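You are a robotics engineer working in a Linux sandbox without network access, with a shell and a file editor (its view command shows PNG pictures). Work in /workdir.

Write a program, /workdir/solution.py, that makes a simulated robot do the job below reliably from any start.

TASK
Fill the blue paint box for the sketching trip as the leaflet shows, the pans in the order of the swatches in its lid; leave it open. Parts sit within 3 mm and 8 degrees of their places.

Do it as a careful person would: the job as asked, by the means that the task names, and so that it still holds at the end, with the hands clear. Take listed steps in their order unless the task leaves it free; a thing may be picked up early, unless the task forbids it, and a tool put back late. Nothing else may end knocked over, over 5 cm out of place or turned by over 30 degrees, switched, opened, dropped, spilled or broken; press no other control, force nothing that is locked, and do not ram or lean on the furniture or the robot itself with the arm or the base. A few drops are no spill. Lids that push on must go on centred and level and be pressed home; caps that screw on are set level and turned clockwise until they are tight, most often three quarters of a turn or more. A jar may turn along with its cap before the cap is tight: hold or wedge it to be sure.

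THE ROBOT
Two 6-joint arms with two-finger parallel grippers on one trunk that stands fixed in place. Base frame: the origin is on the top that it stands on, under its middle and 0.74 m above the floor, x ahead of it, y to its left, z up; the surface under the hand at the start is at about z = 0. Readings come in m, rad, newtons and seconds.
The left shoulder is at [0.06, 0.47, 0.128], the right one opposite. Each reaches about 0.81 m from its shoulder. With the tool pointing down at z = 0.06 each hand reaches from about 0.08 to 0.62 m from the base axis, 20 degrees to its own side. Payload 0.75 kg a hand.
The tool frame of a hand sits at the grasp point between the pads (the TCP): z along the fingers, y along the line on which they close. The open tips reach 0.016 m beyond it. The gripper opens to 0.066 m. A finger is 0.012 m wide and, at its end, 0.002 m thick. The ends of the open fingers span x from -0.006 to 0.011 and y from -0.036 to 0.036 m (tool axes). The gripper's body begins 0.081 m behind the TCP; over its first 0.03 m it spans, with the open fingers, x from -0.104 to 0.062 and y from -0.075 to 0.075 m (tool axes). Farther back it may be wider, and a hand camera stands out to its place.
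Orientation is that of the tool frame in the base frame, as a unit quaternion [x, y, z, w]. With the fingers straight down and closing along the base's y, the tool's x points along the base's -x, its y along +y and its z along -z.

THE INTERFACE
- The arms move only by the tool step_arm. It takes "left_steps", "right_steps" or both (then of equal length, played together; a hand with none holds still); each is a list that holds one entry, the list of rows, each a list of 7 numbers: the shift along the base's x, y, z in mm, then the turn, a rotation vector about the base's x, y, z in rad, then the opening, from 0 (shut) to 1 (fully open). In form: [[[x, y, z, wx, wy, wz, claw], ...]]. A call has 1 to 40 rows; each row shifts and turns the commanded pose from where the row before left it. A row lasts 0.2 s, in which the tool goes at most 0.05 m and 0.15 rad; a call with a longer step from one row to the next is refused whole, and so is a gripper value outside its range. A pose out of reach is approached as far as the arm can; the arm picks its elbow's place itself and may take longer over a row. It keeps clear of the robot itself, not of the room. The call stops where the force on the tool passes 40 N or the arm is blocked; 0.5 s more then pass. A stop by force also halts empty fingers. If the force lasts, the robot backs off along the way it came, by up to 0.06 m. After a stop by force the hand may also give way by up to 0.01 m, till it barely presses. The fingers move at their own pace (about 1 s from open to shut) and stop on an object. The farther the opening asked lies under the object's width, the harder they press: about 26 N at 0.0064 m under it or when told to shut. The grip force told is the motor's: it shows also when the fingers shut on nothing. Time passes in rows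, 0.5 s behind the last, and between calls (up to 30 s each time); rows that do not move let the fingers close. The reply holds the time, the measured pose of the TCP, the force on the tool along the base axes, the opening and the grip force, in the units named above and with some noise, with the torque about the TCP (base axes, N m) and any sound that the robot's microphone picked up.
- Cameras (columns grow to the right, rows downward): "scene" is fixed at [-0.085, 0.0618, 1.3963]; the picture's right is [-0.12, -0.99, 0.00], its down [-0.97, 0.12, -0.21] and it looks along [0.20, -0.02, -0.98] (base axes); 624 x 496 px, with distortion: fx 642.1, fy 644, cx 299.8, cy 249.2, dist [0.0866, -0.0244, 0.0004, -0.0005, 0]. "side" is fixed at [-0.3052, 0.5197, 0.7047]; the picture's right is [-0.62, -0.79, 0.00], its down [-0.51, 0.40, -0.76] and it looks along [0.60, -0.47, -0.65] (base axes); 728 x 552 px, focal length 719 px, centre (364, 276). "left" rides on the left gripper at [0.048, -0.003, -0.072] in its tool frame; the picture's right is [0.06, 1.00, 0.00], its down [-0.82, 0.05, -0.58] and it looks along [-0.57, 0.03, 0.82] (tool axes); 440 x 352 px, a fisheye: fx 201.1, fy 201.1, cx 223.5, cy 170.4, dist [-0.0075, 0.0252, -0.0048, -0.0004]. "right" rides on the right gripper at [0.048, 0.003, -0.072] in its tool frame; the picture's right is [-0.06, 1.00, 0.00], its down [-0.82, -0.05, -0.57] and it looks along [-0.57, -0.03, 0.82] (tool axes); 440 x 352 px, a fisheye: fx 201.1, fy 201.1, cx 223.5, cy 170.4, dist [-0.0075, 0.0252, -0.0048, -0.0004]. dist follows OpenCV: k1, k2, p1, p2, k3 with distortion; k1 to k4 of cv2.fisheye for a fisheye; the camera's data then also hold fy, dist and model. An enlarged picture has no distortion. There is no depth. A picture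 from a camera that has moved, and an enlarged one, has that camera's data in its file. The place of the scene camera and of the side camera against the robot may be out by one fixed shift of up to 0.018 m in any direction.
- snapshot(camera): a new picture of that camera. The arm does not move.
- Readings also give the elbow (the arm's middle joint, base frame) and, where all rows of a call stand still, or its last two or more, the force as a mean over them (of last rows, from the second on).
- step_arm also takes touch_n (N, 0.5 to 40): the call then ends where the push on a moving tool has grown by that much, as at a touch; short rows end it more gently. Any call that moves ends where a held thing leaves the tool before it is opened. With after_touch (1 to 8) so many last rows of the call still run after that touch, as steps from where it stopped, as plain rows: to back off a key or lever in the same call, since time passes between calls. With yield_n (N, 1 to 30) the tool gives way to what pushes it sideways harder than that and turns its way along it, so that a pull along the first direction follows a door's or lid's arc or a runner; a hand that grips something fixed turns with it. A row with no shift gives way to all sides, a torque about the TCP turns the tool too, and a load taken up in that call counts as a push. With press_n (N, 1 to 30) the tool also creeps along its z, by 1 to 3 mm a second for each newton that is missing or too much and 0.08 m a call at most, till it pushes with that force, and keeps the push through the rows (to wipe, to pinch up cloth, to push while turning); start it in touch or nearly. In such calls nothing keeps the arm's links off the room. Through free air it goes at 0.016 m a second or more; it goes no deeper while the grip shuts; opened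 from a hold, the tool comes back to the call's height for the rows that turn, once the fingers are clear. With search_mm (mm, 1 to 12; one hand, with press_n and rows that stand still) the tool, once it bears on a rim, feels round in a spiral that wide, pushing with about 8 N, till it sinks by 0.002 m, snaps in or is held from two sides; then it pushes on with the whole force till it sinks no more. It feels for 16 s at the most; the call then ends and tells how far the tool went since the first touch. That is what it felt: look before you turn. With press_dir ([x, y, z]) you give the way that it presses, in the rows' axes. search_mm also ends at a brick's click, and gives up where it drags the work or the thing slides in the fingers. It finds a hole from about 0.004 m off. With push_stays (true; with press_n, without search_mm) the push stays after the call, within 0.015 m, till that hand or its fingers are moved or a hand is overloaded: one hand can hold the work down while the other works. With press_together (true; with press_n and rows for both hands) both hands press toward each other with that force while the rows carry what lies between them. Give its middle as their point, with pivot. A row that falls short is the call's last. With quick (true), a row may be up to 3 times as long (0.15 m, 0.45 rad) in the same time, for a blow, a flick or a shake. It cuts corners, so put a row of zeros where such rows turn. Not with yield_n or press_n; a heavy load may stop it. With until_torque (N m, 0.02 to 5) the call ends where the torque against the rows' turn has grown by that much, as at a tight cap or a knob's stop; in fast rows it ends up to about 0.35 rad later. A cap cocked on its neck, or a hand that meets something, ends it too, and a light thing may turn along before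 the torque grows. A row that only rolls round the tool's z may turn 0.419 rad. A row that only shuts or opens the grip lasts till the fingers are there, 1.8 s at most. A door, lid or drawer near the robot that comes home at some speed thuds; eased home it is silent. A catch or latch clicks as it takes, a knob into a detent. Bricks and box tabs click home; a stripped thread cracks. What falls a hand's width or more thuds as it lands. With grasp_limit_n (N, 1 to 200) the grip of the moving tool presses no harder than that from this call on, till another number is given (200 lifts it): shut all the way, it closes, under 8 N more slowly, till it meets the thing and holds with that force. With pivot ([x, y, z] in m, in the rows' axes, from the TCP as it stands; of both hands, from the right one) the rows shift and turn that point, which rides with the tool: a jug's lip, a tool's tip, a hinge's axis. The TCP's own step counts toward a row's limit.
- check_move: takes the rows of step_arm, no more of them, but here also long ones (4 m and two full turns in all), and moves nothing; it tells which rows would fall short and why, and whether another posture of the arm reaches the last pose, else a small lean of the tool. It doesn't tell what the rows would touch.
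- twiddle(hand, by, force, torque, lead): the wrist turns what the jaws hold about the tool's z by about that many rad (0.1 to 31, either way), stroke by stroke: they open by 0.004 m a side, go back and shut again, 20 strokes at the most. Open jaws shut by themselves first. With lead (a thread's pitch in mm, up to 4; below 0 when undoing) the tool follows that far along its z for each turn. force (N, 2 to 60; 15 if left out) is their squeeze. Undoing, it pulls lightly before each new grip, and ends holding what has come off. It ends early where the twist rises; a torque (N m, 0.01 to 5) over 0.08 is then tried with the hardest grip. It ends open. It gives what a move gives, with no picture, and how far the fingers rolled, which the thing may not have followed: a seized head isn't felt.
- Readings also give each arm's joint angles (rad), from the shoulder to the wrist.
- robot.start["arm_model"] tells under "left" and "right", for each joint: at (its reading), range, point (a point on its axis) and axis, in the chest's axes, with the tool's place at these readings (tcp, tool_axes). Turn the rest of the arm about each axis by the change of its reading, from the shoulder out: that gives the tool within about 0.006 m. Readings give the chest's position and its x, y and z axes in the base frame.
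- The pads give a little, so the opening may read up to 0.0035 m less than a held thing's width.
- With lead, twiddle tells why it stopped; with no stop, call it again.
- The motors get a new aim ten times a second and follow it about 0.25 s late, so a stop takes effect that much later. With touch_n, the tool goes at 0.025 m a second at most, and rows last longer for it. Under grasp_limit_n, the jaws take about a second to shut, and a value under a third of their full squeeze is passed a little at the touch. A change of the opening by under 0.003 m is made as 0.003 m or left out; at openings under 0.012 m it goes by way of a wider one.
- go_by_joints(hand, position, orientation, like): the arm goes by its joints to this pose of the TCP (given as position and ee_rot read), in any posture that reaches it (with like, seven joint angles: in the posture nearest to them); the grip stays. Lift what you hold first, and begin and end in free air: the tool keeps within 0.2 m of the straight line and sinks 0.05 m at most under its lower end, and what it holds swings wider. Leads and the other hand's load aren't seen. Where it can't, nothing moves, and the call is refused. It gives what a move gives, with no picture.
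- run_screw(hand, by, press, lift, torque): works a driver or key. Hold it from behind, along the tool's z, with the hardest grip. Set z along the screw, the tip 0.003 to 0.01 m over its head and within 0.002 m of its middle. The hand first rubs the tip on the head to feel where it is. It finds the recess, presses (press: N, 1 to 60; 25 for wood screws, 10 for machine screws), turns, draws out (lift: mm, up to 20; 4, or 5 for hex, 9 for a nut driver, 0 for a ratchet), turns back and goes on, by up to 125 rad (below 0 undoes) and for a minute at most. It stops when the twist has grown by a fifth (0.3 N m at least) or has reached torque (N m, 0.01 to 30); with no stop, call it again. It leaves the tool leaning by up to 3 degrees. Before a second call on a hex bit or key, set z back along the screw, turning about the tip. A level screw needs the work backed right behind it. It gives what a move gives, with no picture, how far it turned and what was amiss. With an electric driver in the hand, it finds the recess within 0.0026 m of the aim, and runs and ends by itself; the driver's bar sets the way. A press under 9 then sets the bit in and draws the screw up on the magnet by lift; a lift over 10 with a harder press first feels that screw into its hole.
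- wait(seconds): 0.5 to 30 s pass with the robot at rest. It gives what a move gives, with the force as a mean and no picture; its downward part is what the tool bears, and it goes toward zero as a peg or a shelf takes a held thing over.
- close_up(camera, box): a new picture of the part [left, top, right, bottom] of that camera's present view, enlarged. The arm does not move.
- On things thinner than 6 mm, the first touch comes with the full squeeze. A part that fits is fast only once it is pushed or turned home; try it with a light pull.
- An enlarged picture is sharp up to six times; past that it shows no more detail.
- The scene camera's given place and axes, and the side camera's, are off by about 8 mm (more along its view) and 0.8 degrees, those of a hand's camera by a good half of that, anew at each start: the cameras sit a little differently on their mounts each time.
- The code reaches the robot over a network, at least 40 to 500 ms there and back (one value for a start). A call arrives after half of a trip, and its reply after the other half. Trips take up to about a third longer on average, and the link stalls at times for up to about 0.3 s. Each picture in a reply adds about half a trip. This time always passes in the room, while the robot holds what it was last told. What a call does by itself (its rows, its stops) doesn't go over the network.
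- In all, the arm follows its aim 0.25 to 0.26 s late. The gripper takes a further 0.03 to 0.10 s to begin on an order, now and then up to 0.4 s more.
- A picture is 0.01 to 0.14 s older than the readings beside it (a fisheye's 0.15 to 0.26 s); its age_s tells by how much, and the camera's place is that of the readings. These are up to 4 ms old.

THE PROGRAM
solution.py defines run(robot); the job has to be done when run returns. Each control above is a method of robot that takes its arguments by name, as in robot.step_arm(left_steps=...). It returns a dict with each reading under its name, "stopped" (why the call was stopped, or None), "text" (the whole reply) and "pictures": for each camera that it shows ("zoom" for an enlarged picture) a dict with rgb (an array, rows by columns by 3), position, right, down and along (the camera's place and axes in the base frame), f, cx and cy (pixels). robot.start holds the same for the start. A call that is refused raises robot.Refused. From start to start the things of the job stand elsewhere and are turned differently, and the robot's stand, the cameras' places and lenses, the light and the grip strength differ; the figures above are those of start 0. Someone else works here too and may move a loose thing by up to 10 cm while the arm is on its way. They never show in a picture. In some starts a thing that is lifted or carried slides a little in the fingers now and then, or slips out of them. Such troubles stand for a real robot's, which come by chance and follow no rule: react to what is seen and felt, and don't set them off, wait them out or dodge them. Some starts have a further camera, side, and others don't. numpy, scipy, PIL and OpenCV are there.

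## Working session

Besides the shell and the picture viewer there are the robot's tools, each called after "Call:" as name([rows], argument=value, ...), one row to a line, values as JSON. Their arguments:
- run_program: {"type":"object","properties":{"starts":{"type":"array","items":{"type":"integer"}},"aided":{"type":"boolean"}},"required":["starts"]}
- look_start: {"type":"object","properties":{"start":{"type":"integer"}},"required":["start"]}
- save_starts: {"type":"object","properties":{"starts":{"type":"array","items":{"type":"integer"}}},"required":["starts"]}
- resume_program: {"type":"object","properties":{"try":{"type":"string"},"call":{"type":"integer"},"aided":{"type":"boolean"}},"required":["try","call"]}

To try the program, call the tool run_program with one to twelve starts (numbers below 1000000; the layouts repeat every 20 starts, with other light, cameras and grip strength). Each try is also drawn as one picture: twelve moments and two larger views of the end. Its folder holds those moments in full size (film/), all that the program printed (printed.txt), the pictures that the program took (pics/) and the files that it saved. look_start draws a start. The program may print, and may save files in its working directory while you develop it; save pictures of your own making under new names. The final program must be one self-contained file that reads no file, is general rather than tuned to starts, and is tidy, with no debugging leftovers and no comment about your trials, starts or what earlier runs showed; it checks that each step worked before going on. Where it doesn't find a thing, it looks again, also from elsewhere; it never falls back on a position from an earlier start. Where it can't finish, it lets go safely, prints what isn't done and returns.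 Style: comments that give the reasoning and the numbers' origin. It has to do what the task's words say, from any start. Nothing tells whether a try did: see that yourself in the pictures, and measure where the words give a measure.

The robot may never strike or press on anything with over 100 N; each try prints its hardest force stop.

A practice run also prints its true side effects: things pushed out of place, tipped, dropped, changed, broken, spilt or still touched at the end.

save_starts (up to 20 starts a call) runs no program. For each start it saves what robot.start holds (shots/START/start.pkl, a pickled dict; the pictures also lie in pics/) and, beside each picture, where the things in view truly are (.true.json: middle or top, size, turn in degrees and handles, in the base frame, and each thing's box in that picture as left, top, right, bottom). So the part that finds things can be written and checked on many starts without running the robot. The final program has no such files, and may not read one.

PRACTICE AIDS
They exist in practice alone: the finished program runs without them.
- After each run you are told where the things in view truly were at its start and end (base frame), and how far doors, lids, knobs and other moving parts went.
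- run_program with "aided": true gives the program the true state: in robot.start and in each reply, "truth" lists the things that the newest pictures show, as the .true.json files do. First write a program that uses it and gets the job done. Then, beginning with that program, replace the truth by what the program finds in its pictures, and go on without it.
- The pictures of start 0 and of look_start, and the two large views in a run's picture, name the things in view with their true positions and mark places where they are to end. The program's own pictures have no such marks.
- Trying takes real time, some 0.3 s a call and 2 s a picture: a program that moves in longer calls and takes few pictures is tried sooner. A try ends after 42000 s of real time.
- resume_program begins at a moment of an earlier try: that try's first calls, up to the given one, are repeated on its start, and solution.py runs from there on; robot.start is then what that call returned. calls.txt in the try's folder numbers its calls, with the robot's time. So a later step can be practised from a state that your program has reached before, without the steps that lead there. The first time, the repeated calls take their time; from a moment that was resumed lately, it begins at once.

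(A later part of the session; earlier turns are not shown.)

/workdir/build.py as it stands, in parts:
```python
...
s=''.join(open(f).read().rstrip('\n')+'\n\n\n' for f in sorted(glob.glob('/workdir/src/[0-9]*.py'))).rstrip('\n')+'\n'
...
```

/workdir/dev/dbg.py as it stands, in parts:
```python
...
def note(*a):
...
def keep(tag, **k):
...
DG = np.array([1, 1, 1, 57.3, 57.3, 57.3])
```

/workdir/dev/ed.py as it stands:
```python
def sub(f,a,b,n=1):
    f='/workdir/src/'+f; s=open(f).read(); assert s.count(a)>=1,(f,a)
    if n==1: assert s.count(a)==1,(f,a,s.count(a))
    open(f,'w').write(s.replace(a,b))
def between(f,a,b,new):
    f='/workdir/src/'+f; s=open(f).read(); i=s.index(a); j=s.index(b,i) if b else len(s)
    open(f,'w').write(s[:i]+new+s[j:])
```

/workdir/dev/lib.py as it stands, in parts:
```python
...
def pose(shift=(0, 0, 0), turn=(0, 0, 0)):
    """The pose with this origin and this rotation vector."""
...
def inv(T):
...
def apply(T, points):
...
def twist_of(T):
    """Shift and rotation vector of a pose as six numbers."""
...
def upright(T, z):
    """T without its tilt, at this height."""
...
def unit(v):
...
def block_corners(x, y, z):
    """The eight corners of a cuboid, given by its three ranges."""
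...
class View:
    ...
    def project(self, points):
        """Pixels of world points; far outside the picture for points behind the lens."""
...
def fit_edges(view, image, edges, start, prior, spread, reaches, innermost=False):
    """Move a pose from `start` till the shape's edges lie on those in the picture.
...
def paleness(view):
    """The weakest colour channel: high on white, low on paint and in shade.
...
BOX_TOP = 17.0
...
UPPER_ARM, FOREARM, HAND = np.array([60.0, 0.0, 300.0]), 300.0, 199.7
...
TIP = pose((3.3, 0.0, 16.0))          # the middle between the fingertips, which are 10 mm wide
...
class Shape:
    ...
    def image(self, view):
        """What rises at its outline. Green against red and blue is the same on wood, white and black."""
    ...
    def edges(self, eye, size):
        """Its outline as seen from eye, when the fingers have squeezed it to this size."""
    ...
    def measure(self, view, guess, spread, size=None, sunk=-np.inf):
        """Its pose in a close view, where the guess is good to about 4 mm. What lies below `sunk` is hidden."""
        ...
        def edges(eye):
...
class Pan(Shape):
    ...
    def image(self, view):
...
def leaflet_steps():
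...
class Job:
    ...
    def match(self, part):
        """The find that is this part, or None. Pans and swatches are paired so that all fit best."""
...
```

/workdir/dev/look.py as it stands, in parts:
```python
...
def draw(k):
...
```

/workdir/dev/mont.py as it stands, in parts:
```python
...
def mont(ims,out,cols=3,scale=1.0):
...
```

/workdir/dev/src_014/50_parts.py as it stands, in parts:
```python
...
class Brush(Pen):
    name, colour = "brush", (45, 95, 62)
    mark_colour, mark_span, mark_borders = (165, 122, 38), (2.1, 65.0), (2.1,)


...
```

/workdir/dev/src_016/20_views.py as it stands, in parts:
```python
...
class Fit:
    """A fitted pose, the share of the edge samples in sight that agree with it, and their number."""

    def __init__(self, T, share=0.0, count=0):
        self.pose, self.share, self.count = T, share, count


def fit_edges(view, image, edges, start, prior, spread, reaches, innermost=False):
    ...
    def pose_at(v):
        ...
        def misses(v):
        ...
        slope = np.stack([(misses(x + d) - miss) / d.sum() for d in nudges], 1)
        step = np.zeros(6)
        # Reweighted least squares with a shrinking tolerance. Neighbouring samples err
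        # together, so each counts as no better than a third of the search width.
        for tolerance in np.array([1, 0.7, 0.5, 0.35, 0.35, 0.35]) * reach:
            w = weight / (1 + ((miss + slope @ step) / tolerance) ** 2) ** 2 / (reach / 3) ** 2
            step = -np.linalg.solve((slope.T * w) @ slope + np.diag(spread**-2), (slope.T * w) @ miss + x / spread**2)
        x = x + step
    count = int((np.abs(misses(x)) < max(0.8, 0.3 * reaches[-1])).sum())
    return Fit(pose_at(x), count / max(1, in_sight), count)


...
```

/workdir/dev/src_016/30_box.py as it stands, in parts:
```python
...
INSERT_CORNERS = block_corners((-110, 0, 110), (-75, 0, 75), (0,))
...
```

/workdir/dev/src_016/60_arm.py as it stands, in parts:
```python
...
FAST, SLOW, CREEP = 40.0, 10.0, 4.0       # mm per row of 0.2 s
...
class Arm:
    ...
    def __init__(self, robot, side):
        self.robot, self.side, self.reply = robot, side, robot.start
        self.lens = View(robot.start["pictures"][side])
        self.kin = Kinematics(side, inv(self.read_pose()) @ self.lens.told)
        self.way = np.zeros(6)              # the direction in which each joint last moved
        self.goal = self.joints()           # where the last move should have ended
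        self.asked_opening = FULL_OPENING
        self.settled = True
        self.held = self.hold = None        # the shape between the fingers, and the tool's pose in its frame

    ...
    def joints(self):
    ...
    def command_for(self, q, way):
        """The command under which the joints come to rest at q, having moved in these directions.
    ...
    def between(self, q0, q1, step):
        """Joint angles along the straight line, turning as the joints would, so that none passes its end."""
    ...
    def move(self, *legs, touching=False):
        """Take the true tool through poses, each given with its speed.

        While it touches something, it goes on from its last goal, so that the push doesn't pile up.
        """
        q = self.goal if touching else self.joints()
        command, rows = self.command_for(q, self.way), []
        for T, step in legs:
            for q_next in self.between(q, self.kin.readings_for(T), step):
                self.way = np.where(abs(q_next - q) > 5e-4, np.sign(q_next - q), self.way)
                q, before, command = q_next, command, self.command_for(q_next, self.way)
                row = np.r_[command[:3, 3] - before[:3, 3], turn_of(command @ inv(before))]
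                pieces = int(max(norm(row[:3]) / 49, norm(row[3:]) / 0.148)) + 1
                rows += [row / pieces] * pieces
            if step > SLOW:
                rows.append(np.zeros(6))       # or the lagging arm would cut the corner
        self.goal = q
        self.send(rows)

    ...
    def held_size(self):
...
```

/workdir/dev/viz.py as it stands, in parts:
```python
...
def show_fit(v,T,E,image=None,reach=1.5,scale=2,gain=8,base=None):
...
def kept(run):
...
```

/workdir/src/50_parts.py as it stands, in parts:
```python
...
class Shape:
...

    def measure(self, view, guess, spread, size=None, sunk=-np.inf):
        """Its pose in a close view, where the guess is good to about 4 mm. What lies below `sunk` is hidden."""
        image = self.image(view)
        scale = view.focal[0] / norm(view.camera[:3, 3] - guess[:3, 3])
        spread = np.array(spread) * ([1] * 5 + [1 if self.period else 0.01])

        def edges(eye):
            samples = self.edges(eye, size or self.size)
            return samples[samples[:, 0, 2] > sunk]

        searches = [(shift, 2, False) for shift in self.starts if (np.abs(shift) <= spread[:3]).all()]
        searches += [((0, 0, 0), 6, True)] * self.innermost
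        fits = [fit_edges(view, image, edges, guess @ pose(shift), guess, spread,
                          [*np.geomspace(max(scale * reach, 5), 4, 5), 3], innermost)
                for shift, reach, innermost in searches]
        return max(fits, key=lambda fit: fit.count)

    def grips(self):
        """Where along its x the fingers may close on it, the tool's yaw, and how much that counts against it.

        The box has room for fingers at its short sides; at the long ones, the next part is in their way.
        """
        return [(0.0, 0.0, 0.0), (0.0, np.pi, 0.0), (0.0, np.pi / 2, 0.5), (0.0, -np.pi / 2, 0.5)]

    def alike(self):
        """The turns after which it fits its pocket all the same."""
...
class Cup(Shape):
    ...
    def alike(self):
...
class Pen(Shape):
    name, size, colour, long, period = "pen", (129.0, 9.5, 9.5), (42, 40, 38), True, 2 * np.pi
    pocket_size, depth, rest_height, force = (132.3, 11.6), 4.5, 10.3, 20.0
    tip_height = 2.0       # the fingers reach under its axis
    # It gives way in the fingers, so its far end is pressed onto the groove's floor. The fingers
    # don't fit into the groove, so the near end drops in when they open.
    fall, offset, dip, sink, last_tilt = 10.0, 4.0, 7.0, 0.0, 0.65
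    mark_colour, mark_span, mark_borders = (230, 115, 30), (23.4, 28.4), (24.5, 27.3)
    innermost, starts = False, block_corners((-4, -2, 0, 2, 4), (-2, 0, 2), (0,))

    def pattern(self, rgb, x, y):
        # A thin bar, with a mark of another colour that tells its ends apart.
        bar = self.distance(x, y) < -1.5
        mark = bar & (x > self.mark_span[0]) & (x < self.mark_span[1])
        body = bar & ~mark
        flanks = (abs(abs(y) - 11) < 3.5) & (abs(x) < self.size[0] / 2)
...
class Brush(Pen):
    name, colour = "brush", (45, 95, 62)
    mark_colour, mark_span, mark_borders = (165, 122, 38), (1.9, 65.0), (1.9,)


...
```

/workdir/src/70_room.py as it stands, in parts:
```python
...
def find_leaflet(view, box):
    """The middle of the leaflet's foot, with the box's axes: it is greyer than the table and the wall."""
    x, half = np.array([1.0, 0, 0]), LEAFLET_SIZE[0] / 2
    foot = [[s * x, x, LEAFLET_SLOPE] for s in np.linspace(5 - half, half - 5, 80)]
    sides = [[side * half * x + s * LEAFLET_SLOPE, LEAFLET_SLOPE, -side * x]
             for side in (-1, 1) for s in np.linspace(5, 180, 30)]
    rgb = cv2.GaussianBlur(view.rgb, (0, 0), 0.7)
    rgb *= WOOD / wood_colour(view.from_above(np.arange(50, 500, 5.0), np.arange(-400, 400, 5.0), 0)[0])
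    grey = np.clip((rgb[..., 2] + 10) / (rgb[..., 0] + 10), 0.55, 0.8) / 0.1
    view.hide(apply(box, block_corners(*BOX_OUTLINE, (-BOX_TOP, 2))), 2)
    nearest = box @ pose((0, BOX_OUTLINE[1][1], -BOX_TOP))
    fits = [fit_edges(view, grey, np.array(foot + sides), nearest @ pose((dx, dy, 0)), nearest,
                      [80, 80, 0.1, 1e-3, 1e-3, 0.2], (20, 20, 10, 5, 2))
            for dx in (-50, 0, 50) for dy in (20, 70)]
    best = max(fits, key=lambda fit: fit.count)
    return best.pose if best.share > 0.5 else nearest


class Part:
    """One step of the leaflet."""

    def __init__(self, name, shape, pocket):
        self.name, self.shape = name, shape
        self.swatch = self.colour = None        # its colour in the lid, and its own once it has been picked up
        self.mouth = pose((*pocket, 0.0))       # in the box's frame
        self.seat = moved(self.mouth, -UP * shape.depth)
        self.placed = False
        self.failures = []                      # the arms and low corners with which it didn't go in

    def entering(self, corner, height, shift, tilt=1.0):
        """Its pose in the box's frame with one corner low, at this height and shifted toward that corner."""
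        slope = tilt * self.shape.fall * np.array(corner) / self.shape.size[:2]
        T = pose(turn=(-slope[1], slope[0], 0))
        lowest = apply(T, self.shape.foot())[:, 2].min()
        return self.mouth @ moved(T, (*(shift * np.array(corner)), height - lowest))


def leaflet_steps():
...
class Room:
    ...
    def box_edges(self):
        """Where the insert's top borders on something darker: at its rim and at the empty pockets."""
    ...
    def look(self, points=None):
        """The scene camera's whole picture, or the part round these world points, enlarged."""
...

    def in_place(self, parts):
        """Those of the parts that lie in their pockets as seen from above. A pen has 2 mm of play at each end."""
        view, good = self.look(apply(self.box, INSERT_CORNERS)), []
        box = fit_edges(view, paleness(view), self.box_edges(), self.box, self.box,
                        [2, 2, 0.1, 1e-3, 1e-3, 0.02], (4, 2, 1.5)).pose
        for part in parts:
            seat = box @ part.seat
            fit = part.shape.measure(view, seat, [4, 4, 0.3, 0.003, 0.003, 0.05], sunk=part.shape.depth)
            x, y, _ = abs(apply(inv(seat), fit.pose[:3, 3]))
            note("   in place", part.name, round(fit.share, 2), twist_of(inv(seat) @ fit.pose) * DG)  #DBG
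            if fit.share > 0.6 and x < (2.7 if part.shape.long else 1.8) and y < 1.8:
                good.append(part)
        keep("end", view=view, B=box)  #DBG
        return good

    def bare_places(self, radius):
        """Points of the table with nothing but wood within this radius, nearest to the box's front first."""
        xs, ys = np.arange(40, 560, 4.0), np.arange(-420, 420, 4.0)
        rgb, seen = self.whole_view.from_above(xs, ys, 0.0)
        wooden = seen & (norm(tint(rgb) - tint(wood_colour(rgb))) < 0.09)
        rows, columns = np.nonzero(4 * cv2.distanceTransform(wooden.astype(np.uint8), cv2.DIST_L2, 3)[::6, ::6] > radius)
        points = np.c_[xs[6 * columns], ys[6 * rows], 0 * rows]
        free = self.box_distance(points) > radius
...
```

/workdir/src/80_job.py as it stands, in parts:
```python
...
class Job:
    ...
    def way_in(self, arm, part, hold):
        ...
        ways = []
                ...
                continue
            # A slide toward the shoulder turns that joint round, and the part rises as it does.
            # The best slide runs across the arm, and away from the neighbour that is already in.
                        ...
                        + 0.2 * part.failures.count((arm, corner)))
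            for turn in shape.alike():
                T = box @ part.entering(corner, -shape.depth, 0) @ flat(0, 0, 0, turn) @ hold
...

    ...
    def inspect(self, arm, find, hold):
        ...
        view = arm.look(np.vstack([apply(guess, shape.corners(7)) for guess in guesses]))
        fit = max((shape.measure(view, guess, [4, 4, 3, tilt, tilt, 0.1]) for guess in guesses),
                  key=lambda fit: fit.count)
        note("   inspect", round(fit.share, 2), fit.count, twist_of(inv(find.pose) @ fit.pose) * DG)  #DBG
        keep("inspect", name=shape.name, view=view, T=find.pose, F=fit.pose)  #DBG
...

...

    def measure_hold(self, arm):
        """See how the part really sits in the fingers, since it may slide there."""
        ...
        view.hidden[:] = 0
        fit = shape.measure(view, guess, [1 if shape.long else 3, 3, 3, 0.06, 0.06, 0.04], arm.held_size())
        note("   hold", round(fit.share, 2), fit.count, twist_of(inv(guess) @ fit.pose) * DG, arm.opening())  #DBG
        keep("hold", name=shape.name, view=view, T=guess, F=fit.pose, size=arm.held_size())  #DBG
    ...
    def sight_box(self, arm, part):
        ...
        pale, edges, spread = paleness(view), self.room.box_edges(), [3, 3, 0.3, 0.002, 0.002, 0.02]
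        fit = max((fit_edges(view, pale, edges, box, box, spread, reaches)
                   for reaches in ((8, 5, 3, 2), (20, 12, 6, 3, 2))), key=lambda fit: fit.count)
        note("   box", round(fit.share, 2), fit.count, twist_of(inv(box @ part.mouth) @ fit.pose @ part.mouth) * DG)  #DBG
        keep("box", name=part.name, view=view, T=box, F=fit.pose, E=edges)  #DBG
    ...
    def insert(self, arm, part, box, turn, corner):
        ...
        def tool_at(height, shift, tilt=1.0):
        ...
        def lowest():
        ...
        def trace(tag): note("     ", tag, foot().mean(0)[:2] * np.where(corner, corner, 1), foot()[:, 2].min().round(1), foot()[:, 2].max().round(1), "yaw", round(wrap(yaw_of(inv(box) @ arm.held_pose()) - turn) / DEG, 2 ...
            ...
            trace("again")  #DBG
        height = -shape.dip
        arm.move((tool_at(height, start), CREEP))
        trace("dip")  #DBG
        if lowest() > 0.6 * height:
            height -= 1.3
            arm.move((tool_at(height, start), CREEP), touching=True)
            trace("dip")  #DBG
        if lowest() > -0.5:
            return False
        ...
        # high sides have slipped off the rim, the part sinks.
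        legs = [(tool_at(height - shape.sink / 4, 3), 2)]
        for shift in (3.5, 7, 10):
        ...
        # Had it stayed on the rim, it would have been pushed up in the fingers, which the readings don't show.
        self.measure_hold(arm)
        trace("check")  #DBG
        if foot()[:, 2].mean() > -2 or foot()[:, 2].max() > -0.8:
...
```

```bash
cd /workdir/dev; cat > t50.py <<'EOF'
from viz import *
import sys,glob
np.set_printoptions(precision=1, suppress=True, linewidth=200)
P=leaflet_steps()
def chk(sh,view,seat):
    xs=np.arange(-58,58,.25); shifts=np.arange(-12,12.01,.25)
    px=view.project(apply(seat,block_corners(xs,(-1,0,1),(sh.size[2],)))).astype(np.float32).reshape(-1,3,2)
    r,g,b=cv2.remap(view.rgb,px,None,cv2.INTER_LINEAR).mean(1).T
    white=np.median(view.rgb[...,2])
    red=np.log(r+20)
    lo,hi=(*sh.mark_borders,99)[:2]
    c=[np.corrcoef(r-b,(xs-s>lo)&(xs-s<hi))[0,1] for s in shifts]
    return shifts[np.argmax(c)],max(c),np.percentile(b,90)/white
for R in sys.argv[1:]:
  for f in sorted(glob.glob(f'../runs/{R}_start*')):
    run=f.split('/')[-1]; K=[k for k in kept(run) if k['tag']=='end' and 'B' in k]; s=run[9:]
    for k in K:
        v,B=k['view'],k['B']; s+=' |'
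        for p in P[-2:]:
            s+=' %s(%.1f,%.2f,%.2f)'%(p.name[0],*chk(p.shape,v,B@p.seat))
    print(s)
EOF
python3 t50.py 016
```

```text
0 | p(-1.5,0.95,0.77) b(-10.8,0.77,1.59) | p(-1.2,0.95,0.79) b(0.5,1.00,1.05) | p(-1.2,0.95,0.79) b(0.5,1.00,1.05) | p(-1.2,0.95,0.79) b(0.5,1.00,1.05)
1 | p(-1.8,0.96,0.67) b(-5.0,0.76,1.60) | p(-1.8,0.96,0.69) b(-1.8,1.00,0.98) | p(-1.8,0.96,0.69) b(-0.8,1.00,1.01) | p(-1.8,0.96,0.68) b(0.5,1.00,1.01) | p(-1.8,0.96,0.68) b(0.5,1.00,1.01) | p(-1.8,0.96,0.69) b(0.5,1.00,1.02)
12 | p(0.8,0.94,0.89) b(10.0,0.80,1.89) | p(0.2,0.94,0.88) b(8.5,0.80,1.89) | p(0.0,0.94,0.90) b(12.0,0.81,1.89) | p(0.2,0.94,0.90) b(-1.2,0.99,1.22) | p(0.2,0.94,0.90) b(-1.2,0.99,1.22) | p(0.2,0.94,0.90) b(-1.2,0.99,1.21)
5 | p(0.0,0.95,0.90) b(-4.0,0.89,1.90) | p(-0.8,0.95,0.88) b(-3.5,0.89,1.90) | p(-0.8,0.95,0.89) b(-1.2,0.99,1.18) | p(-0.5,0.95,0.85) b(2.2,0.99,1.20) | p(-0.5,0.95,0.84) b(0.8,0.99,1.16) | p(-0.5,0.95,0.84) b(0.8,0.99,1.16) | p(-0.5,0.95,0.84) b(0.8,0.99,1.16)
6 | p(-0.2,0.95,0.86) b(-2.8,0.86,1.93) | p(0.0,0.94,0.88) b(2.2,0.99,1.19) | p(0.0,0.95,0.88) b(-0.5,0.99,1.18) | p(0.0,0.94,0.88) b(-0.5,0.99,1.18) | p(0.0,0.94,0.88) b(-0.2,0.99,1.19)
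7 | p(-2.0,0.94,0.86) b(-11.5,0.80,1.88) | p(-1.8,0.94,0.87) b(-0.2,0.99,1.21) | p(-2.0,0.94,0.87) b(-0.2,0.99,1.20) | p(-2.0,0.94,0.87) b(-0.2,0.99,1.20)
8 | p(-2.2,0.95,0.89) b(-1.5,0.87,1.95) | p(-2.2,0.95,0.91) b(0.0,0.99,1.17) | p(-2.2,0.95,0.91) b(0.0,0.99,1.17) | p(-2.2,0.95,0.91) b(0.0,0.99,1.18)
9 | p(-1.5,0.96,0.61) b(12.0,0.82,1.57) | p(-1.5,0.96,0.63) b(-1.8,1.00,0.96) | p(-1.5,0.96,0.64) b(-1.8,1.00,0.97) | p(-1.5,0.96,0.65) b(-0.5,1.00,0.95) | p(-1.2,0.95,0.64) b(0.5,1.00,0.96) | p(-1.2,0.95,0.64) b(0.5,1.00,0.96)
```

```bash
cd /workdir/dev; for s in 0 1 5 6 7 8 9 12; do echo "== $s"; awk '/^final/{f=1} f' ../runs/016_start$s/notes.txt | awk '/in place/{n++; if(n<=18) print} !/in place/ && n>=18 && /^[a-z]/ {print}' | python3 -c "
import sys,re
for l in sys.stdin:
    if 'in place' in l:
        m=re.match(r'\s*in place (.*?) ([01]\.\d+) \[(.*)\]',l); v=[float(x) for x in m[3].split()]
        if float(m[2])<.7 or max(abs(v[0]),abs(v[1]))>1.3 and m[1] not in('pen','brush'): print('  ',m[1],m[2],v[:2],end=';')
    elif not l.startswith('find_box'): print(' REDO',l.strip(),end=';')
print()"; done; python3 - <<EOF
from look import *
K=kept('016_start9')
e=[k for k in K if k['tag']=='end'][-1]
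mont([draw(k) for k in (K[108],K[125],K[132])]+[np.clip(e['view'].rgb,0,255).astype(np.uint8)],'m.png',4,.9)
EOF
```

```text
== 0

== 1

== 5

== 6
   paint pan 4 0.69 [0.39, 0.04];   pen 0.62 [0.24, 0.57];
== 7

== 8

== 9
   blotting block 0.3 [-0.32, -0.51]; REDO blotting block; REDO brush; REDO brush; REDO brush; REDO brush; REDO brush;
== 12
   pen 0.67 [0.23, 0.31];
```

View /workdir/dev/m.png

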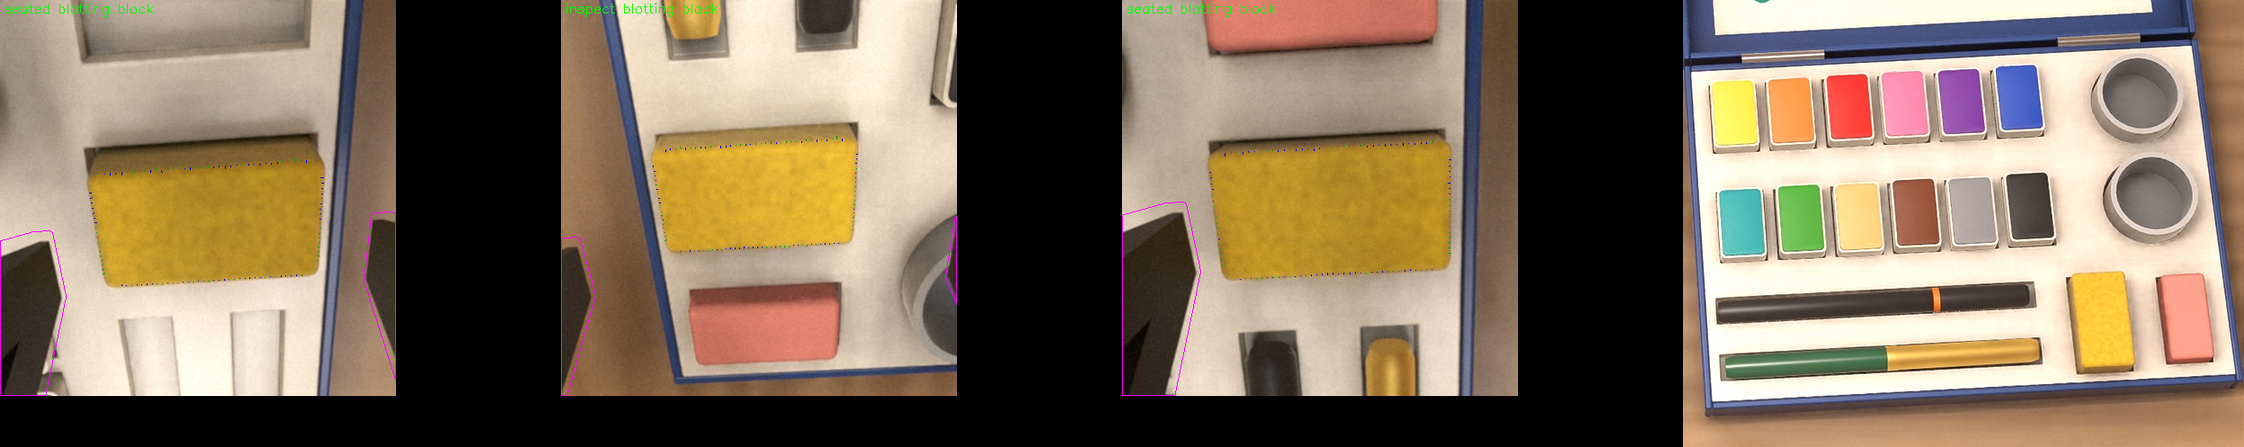

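```bash
cd /workdir/dev; awk '/^final/{f=1} f' ../runs/016_start9/notes.txt | grep -v 'in place [pwe]' | grep -v '  find ' | cut -c1-130 | grep -v '^      ' | head -60; python3 look.py 016_start9 126 128
```

```text
final
find_box 1.0 284 [304.88 -50.91  17.05  -0.    -0.    -1.57]
   in place blotting block 0.3 [-0.32 -0.51 -0.09 -0.06  0.04 -0.45]
   in place brush 0.75 [-1.76 -2.94 -0.1   0.    0.04  0.22]
blotting block
   plan right 1.96  [-0.  0. 11.  0.  0.  0.]
   inspect 0.99 107 [-0.99 -1.05 -1.41  0.2   2.82  0.26]
   box 0.72 52 [ 3.3  -0.76  0.27  0.02 -0.04  0.  ]
   seated 1.0 0 [-4.3  -0.29 -1.68  0.18  2.86  0.26] 950.6
   plan right 1.9  [-0.    0.   11.87  0.    0.17  0.  ]
   take miss [-0.04  0.28  0.09]
   grip 35.6
   way 1.0 180 (-1, -1)
   hold 0.95 93 [ 0.32 -0.47 -0.27 -0.11 -1.4   0.2 ] 34.4
   box 0.53 39 [ 4.61 -0.66  0.03 -0.   -0.01  0.05]
find_box 1.0 334 [304.88 -51.06  17.04  -0.    -0.    -1.57]
   way 1.0 180 (-1, -1)
   hold 0.84 81 [ 0.2   0.13 -0.42  0.42 -0.72  0.04] 34.3
   box 0.98 90 [-1.03  0.13  0.04 -0.04 -0.01  0.07]
   hold 0.88 84 [-0.33  0.25  0.23 -0.02  0.58  0.16] 34.3
   box 0.99 113 [ 0.07 -0.17  0.43  0.01 -0.07  0.01]
   seated 1.0 0 [ 0.39 -0.4  -1.68  0.55 -3.44 -0.13] 989.4
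brush
   plan right 1.32  [50.   -0.    5.5  -0.55  0.    3.09]
   inspect 0.92 84 [ 1.28 -0.02 -6.39 -0.1  -1.47 -0.18]
   plan right 0.29  [50.18 -0.01 10.61 -0.55  0.    3.09]
   take miss [0.24 0.26 1.42]
   take miss [0.26 0.29 1.32]
   take miss [0.25 0.29 1.41]
   take miss [0.1  0.33 1.34]
   grip 8.5
   way 0.91 0 (-1, 0)
   hold 0.32 26 [ 0.82  1.61 -0.02 -0.19 -0.11  2.3 ] 8.5
TROUBLE it isn't seen in the fingers
   plan right 1.87  [50.   -0.    2.    0.   -0.    3.14]
brush
   via 1 0.9 1.0
find_box 1.0 396 [304.87 -51.04  17.05   0.    -0.    -1.57]
   plan right 1.87  [50.   -0.    2.    0.    0.    3.14]
   via 1 0.9 1.0
   inspect 0.68 73 [ -4.6   -2.48 -15.75   0.01   1.24  -0.4 ]
   take miss [-0.28 -0.67  4.73]
TROUBLE the fingers don't get down to it
brush
   via 1 0.9 1.0
find_box 1.0 396 [304.82 -51.04  17.05   0.    -0.    -1.57]
   plan right 1.87  [50.   -0.    2.    0.    0.    3.14]
   via 1 0.9 1.0
   inspect 0.66 71 [ -0.81  -2.51 -11.17   0.    -0.15  -0.63]
   take miss [-1.56  0.16  1.57]
   take miss [-1.38 -0.34 -0.05]
   grip 8.7
   way 0.91 0 (-1, 0)
   hold 0.68 73 [ 0.8   0.41  0.35  0.08 -3.1   0.25] 8.7
   plan right 1.84  [50.   -0.    2.    0.   -0.    3.14]
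brush
   plan right 1.84  [50.   -0.    2.    0.   -0.    3.14]
   inspect 0.94 101 [ 1.7   0.44  2.21 -0.01 -0.58 -0.68]
   take miss [ 1.31 -0.47  1.69]
   take miss [-0.71 -1.53 -2.18]
```

View /workdir/dev/m.png

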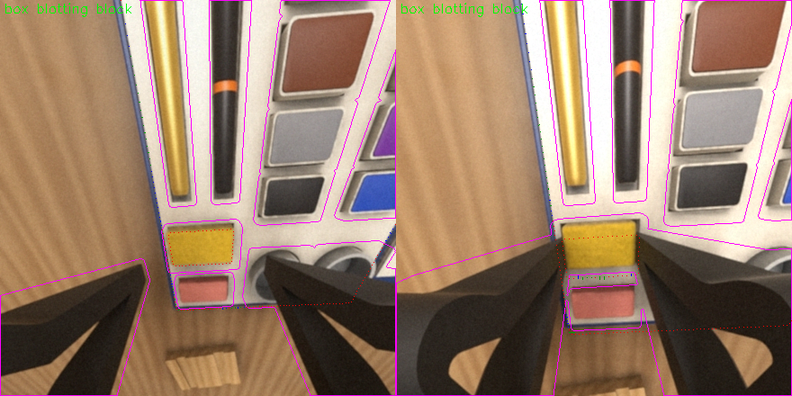

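```bash
cd /workdir/dev; cat > t51.py <<'EOF'
from viz import *
np.set_printoptions(precision=2, suppress=True, linewidth=200)
K=kept('016_start9'); ims=[]
for i in (126,128,130):
    k=K[i]; v=k['view']; pale=paleness(v)
    for reaches in ((8,5,3,2),(20,12,6,3,2),(3,2)):
        f=fit_edges(v,pale,k['E'],k['T'],k['T'],[3,3,.3,.002,.002,.02],reaches); print(i,reaches,round(f.share,2),f.count,twist_of(inv(k['T'])@f.pose)[:3])
    if i<130:
        for T in (k['T'],k['F']): ims.append(show_fit(v,T,k['E'],None,3,3,1)[880:1120,500:1000])
mont(ims,'m.png',4,.8)
EOF
python3 t51.py
```

```text
126 (8, 5, 3, 2) 0.72 52 [ 3.3  -0.76  0.26]
126 (20, 12, 6, 3, 2) 0.31 26 [-3.02 -1.34  0.  ]
126 (3, 2) 0.93 50 [-0.65 -0.76  0.24]
128 (8, 5, 3, 2) 0.92 36 [-0.28 -0.71 -0.  ]
128 (20, 12, 6, 3, 2) 0.53 39 [ 4.58 -0.7   0.02]
128 (3, 2) 0.92 36 [-0.11 -0.71  0.  ]
130 (8, 5, 3, 2) 0.98 90 [-1.09  0.07 -0.  ]
130 (20, 12, 6, 3, 2) 0.98 90 [-1.08  0.07 -0.  ]
130 (3, 2) 0.98 90 [-1.09  0.06 -0.  ]
```

View /workdir/dev/m.png

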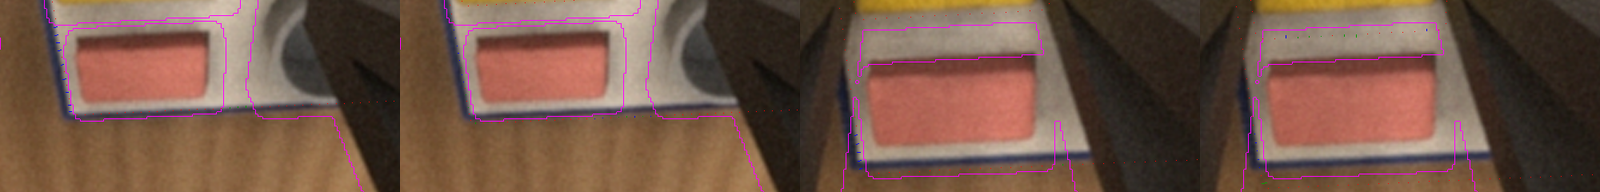

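```bash
cd /workdir/dev; cat > t52.py <<'EOF'
from viz import *
import sys,glob
np.set_printoptions(precision=1, suppress=True, linewidth=200)
S={s.name:s for s in SHAPES}
for f in sorted(glob.glob(f'../runs/{sys.argv[1]}_start*')):
    run=f.split('/')[-1]; s=run[9:]
    for i,k in enumerate(kept(run)):
        if k['tag']=='inspect' and k['name'] in('pen','brush'):
            sh=S[k['name']]; 
            if k['T'][2,3]>11: continue
            s+=f" | {i}{k['name'][0]} z{k['F'][2,3]:.1f}"
            for z in (10.3,0):
                fit=sh.measure(k['view'],upright(k['T'],z),[4,4,1,.01,.01,.1]); s+=f' {fit.count}/{fit.share:.2f}@{fit.pose[2,3]:.1f}'
    print(s)
EOF
python3 t52.py 016
```

```text
0 | 114p z8.8 116/0.97@8.9 79/0.63@0.8 | 118b z8.9 89/0.86@8.9 59/0.57@1.8
1 | 108p z10.9 102/0.82@10.8 59/0.49@1.1 | 112b z10.6 87/0.81@10.6 58/0.54@0.7
12 | 101p z10.4 113/0.94@10.4 75/0.62@2.2 | 115b z10.6 87/0.81@10.6 52/0.48@1.0
5 | 109p z10.2 117/0.94@10.2 77/0.62@1.0 | 111p z0.2 73/0.61@9.1 107/0.89@0.2 | 122b z10.9 86/0.80@10.9 53/0.49@1.2
6 | 122p z11.0 117/0.94@11.0 80/0.64@2.4 | 124p z0.6 77/0.62@8.2 124/0.99@0.6 | 128b z11.1 98/0.91@11.1 55/0.51@0.4
7 | 114p z9.9 100/0.83@10.0 71/0.59@0.8 | 118b z10.5 85/0.82@10.5 58/0.56@0.5
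8 | 125p z9.7 103/0.82@9.8 69/0.55@1.5 | 129b z10.5 82/0.79@10.5 63/0.61@0.5
9 | 116p z8.7 114/0.91@8.8 80/0.64@0.4 | 120b z9.3 81/0.75@9.4 52/0.48@1.8 | 138b z-5.5 53/0.49@9.5 75/0.69@1.3 | 140b z-0.9 56/0.52@10.1 79/0.73@1.6 | 142b z2.2 67/0.62@10.4 101/0.94@2.1
```

```bash
cd /workdir/dev; python3 look.py 016_start9 134 135 138 140
```

```text
(no output)
```

View /workdir/dev/m.png

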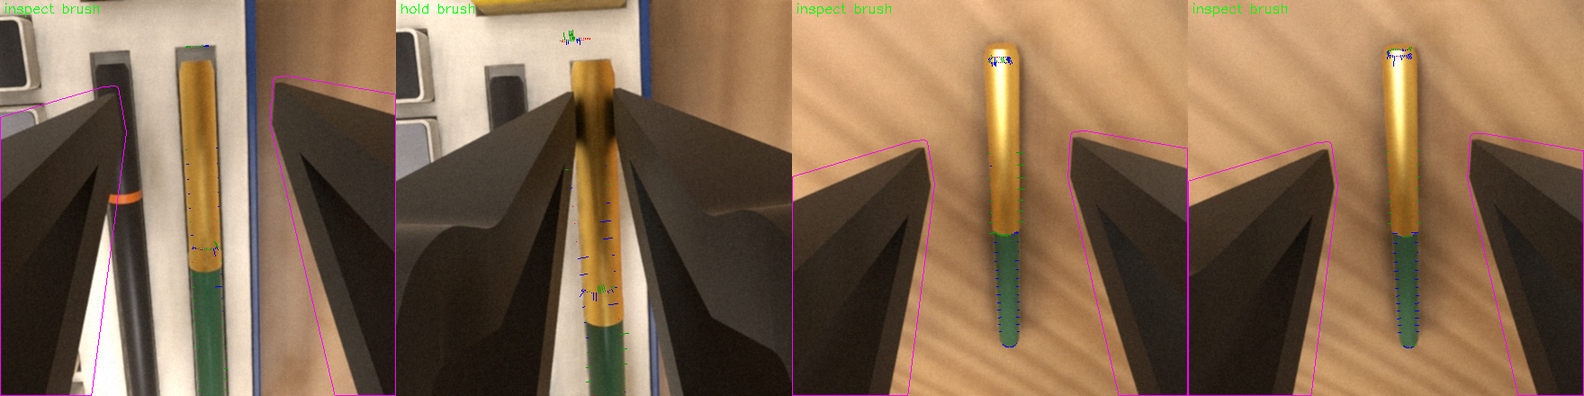

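```bash
cd /workdir/dev; python3 - <<'EOF'
from ed import *
f='../src/20_views.py'
sub(f,'''    """A fitted pose, the share of the edge samples in sight that agree with it, and their number."""

    def __init__(self, T, share=0.0, count=0):
        self.pose, self.share, self.count = T, share, count
''','''    """A fitted pose, with the share and the number of the edge samples in sight that agree with it.

    Its merit ranks it among other fits: faint edges count less, and missing ones against it.
    """

    def __init__(self, T, share=0.0, count=0, merit=0.0):
        self.pose, self.share, self.count, self.merit = T, share, count, merit


def best_fit(fits):
    return max(fits, key=lambda fit: fit.merit)
''')
sub(f,'''    count = int((np.abs(misses(x)) < max(0.8, 0.3 * reaches[-1])).sum())
    return Fit(pose_at(x), count / max(1, in_sight), count)''','''    agree = np.abs(misses(x)) < max(0.8, 0.3 * reaches[-1])
    share = agree.sum() / max(1, in_sight)
    return Fit(pose_at(x), share, agree.sum(), share * weight[agree].sum())''')
sub('../src/50_parts.py','''        fits = [fit_edges(view, image, edges, guess @ pose(shift), guess, spread,
                          [*np.geomspace(max(scale * reach, 5), 4, 5), 3], innermost)
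                for shift, reach, innermost in searches]
        return max(fits, key=lambda fit: fit.count)''','''        return best_fit(fit_edges(view, image, edges, guess @ pose(shift), guess, spread,
                                  [*np.geomspace(max(scale * reach, 5), 4, 5), 3], innermost)
                        for shift, reach, innermost in searches)''')
EOF
cd ..; python3 build.py; cd dev; cat > t53.py <<'EOF'
from viz import *
import sys,glob
np.set_printoptions(precision=1, suppress=True, linewidth=200)
S={s.name:s for s in SHAPES}; DG=np.array([1,1,1,57.3,57.3,57.3]); n=0
for f in sorted(glob.glob(f'../runs/{sys.argv[1]}_start*')):
    run=f.split('/')[-1]
    for i,k in enumerate(kept(run)):
        if k['tag'] not in('inspect','hold','seated'): continue
        sh=S[k['name']]; v=k['view']; n+=1
        if k['tag']=='inspect':
            onbox=k['T'][2,3]>11 or (k['T'][2,3]>5 and not sh.long)
            H,t=(BOX_TOP+np.array([-13,-sh.depth,0,7]),.15) if onbox else ({sh.rest_height,0.},.01)
            fit=best_fit(sh.measure(v,upright(k['T'],z),[4,4,1 if sh.long else 3,t,t,.1]) for z in H)
        elif k['tag']=='hold': fit=sh.measure(v,k['T'],[1 if sh.long else 3,3,3,.06,.06,.04],k['size'])
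        else: fit=sh.measure(v,k['T'],[3,3,3,.08,.08,.03],sunk=sh.depth)
        d=twist_of(inv(k['F'])@fit.pose)*DG
        if abs(d[:3]).max()>.6 or abs(d[3:]).max()>2: print(run[9:],i,k['tag'],k['name'],round(fit.share,2),d,'vs guess',twist_of(inv(k['T'])@fit.pose)*DG)
print(n)
EOF
time python3 t53.py 016
```

```text
9 134 inspect brush 0.93 [-4.2  0.2  7.5 -0.5  1.2  0.4] vs guess [-3.1  0.2  1.  -0.6 -0.3  0.2]
9 135 hold brush 0.3 [-1.3 -3.8 -0.4  0.4 -0.9 -2.5] vs guess [-0.3 -2.2 -0.4  0.2 -1.  -0.2]
9 138 inspect brush 0.69 [ 5.8 -0.1  6.9 -0.  -2.1 -0.2] vs guess [ 1.3 -2.6 -9.   0.  -0.9 -0.6]
9 140 inspect brush 0.73 [ 2.2  0.1  2.4  0.  -0.7 -0.1] vs guess [ 1.4 -2.4 -8.7  0.  -0.8 -0.7]
9 141 hold brush 0.7 [-0.7 -0.  -0.4  0.1  1.3 -0.1] vs guess [ 0.1  0.4 -0.   0.2 -1.8  0.2]
667
real	0m26.736s
user	0m26.439s
sys	0m0.369s
```

```bash
cd /workdir/dev; cat > t54.py <<'EOF'
from viz import *
np.set_printoptions(precision=2, suppress=True, linewidth=200)
P=leaflet_steps(); ims=[]
for s in (9,0,6):
    k=[k for k in kept(f'016_start{s}') if k['tag']=='end'][-2 if s!=9 else 2]; v,B=k['view'],k['B']
    for p in P[14:16]:
        seat=B@p.seat; sh=p.shape
        fit=sh.measure(v,seat,[4,4,.3,.003,.003,.05],sunk=sh.depth); print(s,p.name,fit.share,fit.count,twist_of(inv(seat)@fit.pose)[:2])
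        x,y=(v.project(apply(seat,(0,0,10)))*4).astype(int)
        ims.append(show_fit(v,fit.pose,lambda e:sh.edges(e,sh.size),sh.image(v),3,4,1)[y-200:y+200,x-130:x+130])
mont(ims,'m.png',6,.8)
EOF
python3 t54.py
```

```text
9 blotting block 0.2962962962962963 32 [-0.32 -0.51]
9 eraser 0.9482758620689655 55 [-0.1  -0.61]
0 blotting block 0.9074074074074074 98 [-0.31 -0.52]
0 eraser 0.9655172413793104 56 [-0.26 -0.42]
6 blotting block 1.0 108 [-0.13 -0.4 ]
6 eraser 0.9482758620689655 55 [0.33 0.24]
```

View /workdir/dev/m.png

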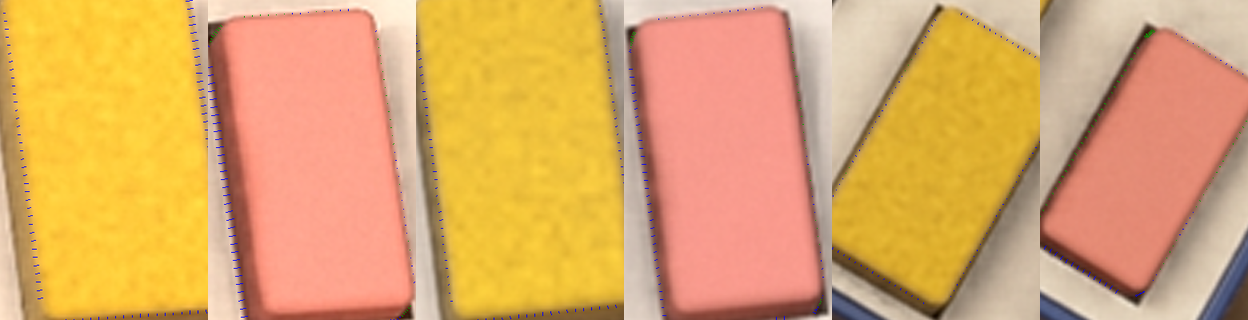

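```bash
cd /workdir/dev; python3 - <<'EOF'
from ed import *
f='../src/50_parts.py'
sub(f,'''    def measure(self, view, guess, spread, size=None, sunk=-np.inf):''','''    def measure(self, view, guess, spread, size=None, sunk=-np.inf, finest=3):''')
sub(f,'''[*np.geomspace(max(scale * reach, 5), 4, 5), 3], innermost)
                        for shift, reach, innermost in searches)
''','''[*np.geomspace(max(scale * reach, 5), finest + 1, 5), finest], innermost)
                        for shift, reach, innermost in searches)

    def lies_at(self, view, seat):
        """Whether a view from far above shows it at this seat, within the pocket's play and a pixel or two."""
        fit = self.measure(view, seat, [4, 4, 0.3, 0.003, 0.003, 0.05], sunk=self.depth, finest=5)
        note("   in place", self.name, round(fit.share, 2), twist_of(inv(seat) @ fit.pose) * DG)  #DBG
        return fit.share > 0.6 and abs(apply(inv(seat), fit.pose[:3, 3])[:2]).max() < 1.8
''')
sub(f,'''    def grips(self):
        # Its middle lies sunk''','''    def lies_at(self, view, seat):
        # Its outline is lost in the groove's shade, so the colours along its top tell. It has 2 mm of
        # play at each end; caught on the groove's end, it lies 4 mm off or more.
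        xs, shifts = np.arange(-58, 58, 0.25), np.arange(-12, 12, 0.25)
        pixels = view.project(apply(seat, block_corners(xs, (-1, 0, 1), self.size[2:]))).astype(np.float32)
        red, _, blue = cv2.remap(view.rgb, pixels.reshape(-1, 3, 2), None, cv2.INTER_LINEAR).mean(1).T
        marks = [np.digitize(xs - shift, self.mark_borders) == 1 for shift in shifts]
        matches = np.corrcoef(red - blue, marks)[0, 1:]
        dark = np.percentile(blue, 90) < 0.75 * np.percentile(view.rgb[..., 2], 90)
        note("   in place", self.name, round(matches.max(), 2), shifts[np.argmax(matches)], round(np.percentile(blue, 90) / np.percentile(view.rgb[..., 2], 90), 2))  #DBG
        return dark and matches.max() > 0.8 and abs(shifts[np.argmax(matches)]) < 2.7

    def grips(self):
        # Its middle lies sunk''')
sub(f,'(23.4, 28.4), (24.5, 27.3)','(23.4, 28.4), (24.3, 27.1)')
sub(f,'(1.9, 65.0), (1.9,)','(2.1, 65.0), (2.1,)')
f='../src/70_room.py'
between(f,'    def in_place(self, parts):','    def bare_places','''    def in_place(self, parts):
        """Those of the parts that lie in their pockets as seen from above."""
        view = self.look(apply(self.box, INSERT_CORNERS))
        box = fit_edges(view, paleness(view), self.box_edges(), self.box, self.box,
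                        [2, 2, 0.1, 1e-3, 1e-3, 0.02], (4, 2, 1.5)).pose
        keep("end", view=view, B=box)  #DBG
        return [part for part in parts if part.shape.lies_at(view, box @ part.seat)]

''')
sub(f,'''    fits = [fit_edges(view, grey, np.array(foot + sides), nearest @ pose((dx, dy, 0)), nearest,
                      [80, 80, 0.1, 1e-3, 1e-3, 0.2], (20, 20, 10, 5, 2))
            for dx in (-50, 0, 50) for dy in (20, 70)]
    best = max(fits, key=lambda fit: fit.count)
''','''    best = best_fit(fit_edges(view, grey, np.array(foot + sides), nearest @ pose((dx, dy, 0)), nearest,
                              [80, 80, 0.1, 1e-3, 1e-3, 0.2], (20, 20, 10, 5, 2))
                    for dx in (-50, 0, 50) for dy in (20, 70))
''')
sub(f,'''        """Its pose in the box's frame with one corner low, at this height and shifted toward that corner."""
        slope = tilt * self.shape.fall * np.array(corner) / self.shape.size[:2]
''','''        """Its pose in the box's frame with one corner low, at this height and shifted toward that corner.

        A short part shifts by swinging about the wrist, whose joints stick far less than the big ones.
        """
        swing = 0.0 if self.shape.long else (SLIDE - shift) / (HAND + TIP[2, 3])
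        slope = tilt * np.array(corner) * (self.shape.fall / np.array(self.shape.size[:2]) + swing)
''')
sub(f,'''class Part:
''','''SLIDE = 3.0       # how far past the pocket's middle a part is first sent


class Part:
''')
sub('../src/30_box.py','return max(fits, key=lambda fit: fit.count)','return best_fit(fits)')
f='../src/60_arm.py'
sub(f,'self.way = np.zeros(6)              # the direction','self.way = np.ones(6)               # the direction')
sub(f,'''        While it touches something, it goes on from its last goal, so that the push doesn't pile up.
        """
        q = self.goal if touching else self.joints()
        command, rows = self.command_for(q, self.way), []
''','''        While it touches something, it goes on from its last goal, so that the push doesn't pile up,
        and the shoulder isn't turned round for a trifle, since that can lift the hand by 3 mm.
        """
        q = farthest = self.goal if touching else self.joints()
        trifle = np.array([0.5, 4 if touching else 0.5, 0.5, 0.5, 0.5, 0.5]) * 1e-3
        command, rows = self.command_for(q, self.way), []
''')
sub(f,'''                self.way = np.where(abs(q_next - q) > 5e-4, np.sign(q_next - q), self.way)
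''','''                self.way = np.where((farthest - q_next) * self.way > trifle, -self.way, self.way)
                farthest = np.where((q_next - farthest) * self.way > 0, q_next, farthest)
''')
f='../src/80_job.py'
between(f,'''            # A slide toward the shoulder turns''','''            for turn in shape.alike():''','''            # Drawing the wrist toward the shoulder turns that joint round, and the part rises as it does.
            # The wrist follows a long part's slide, and moves off a short part's low corner to level it.
            inward = outward @ unit(np.array(corner)) * (-1 if shape.long else 1)
            drawback = 0.6 * max(0, inward + 0.1) + 0.2 * part.failures.count((arm, corner))
''')
sub(f,'''        fit = max((shape.measure(view, guess, [4, 4, 3, tilt, tilt, 0.1]) for guess in guesses),
                  key=lambda fit: fit.count)
''','''        spread = [4, 4, 1 if shape.long else 3, tilt, tilt, 0.1]
        fit = best_fit(shape.measure(view, guess, spread) for guess in guesses)
''')
sub(f,'''        fit = max((fit_edges(view, pale, edges, box, box, spread, reaches)
                   for reaches in ((8, 5, 3, 2), (20, 12, 6, 3, 2))), key=lambda fit: fit.count)
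''','''        fit = best_fit(fit_edges(view, pale, edges, box, box, spread, reaches)
                       for reaches in ((3, 2), (8, 5, 3, 2), (20, 12, 6, 3, 2)))
''')
sub(f,'    def measure_hold(self, arm):','    def measure_hold(self, arm, sunk=-np.inf):')
sub(f,'''        fit = shape.measure(view, guess, [1 if shape.long else 3, 3, 3, 0.06, 0.06, 0.04], arm.held_size())
''','''        fit = shape.measure(view, guess, [1 if shape.long else 3, 3, 3, 0.06, 0.06, 0.04], arm.held_size(), sunk)
''')
sub(f,'''        self.measure_hold(arm)
        trace("check")''','''        self.measure_hold(arm, sunk=shape.depth)
        trace("check")''')
between(f,'''        height = -shape.dip
''','''        if lowest() > -0.5:''','''        height = -shape.dip
        for _ in range(3):
            arm.move((tool_at(height, start), CREEP))
            trace("dip")  #DBG
            if lowest() < 0.6 * height:
                break
''')
sub(f,'legs = [(tool_at(height - shape.sink / 4, 3), 2)]','legs = [(tool_at(height - shape.sink / 4, SLIDE), 2)]')
EOF
grep -n "def between" -A8 ed.py; cd ..; python3 build.py dev/dbg.py; cd dev; cat > t55.py <<'EOF'
from viz import *
import sys,glob
P=leaflet_steps()
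for f in sorted(glob.glob(f'../runs/{sys.argv[1]}_start*')):
    run=f.split('/')[-1]; K=[k for k in kept(run) if k['tag']=='end' and 'B' in k]
    print(run[9:],[''.join('.' if p.shape.lies_at(k['view'],k['B']@p.seat) else 'x' for p in P) for k in (K[0],K[-1])], ''.join('.' if p.shape.lies_at(K[-1]['view'],K[-1]['B']@p.seat@pose((3.5,0,0))) else 'x' for p in P))
EOF
python3 t55.py 016
```

```text
5:def between(f,a,b,new):
6-    f='/workdir/src/'+f; s=open(f).read(); i=s.index(a); j=s.index(b,i) if b else len(s)
7-    open(f,'w').write(s[:i]+new+s[j:])
0 ['.................x', '..................'] xxxxxxxxxxxxxxxxxx
1 ['.................x', '..................'] xxxxxxxxxxxxxxxxxx
12 ['.................x', '..................'] xxxxxxxxxxxxxxxxxx
5 ['.................x', '..................'] xxxxxxxxxxxxxxxxxx
6 ['.................x', '..................'] xxxxxxxxxxxxxxxxxx
7 ['.................x', '..................'] xxxxxxxxxxxxxxxxxx
8 ['.................x', '..................'] xxxxxxxxxxxxxxxxxx
9 ['.................x', '..................'] xxxxxxxxxxxxxxxxxx
```

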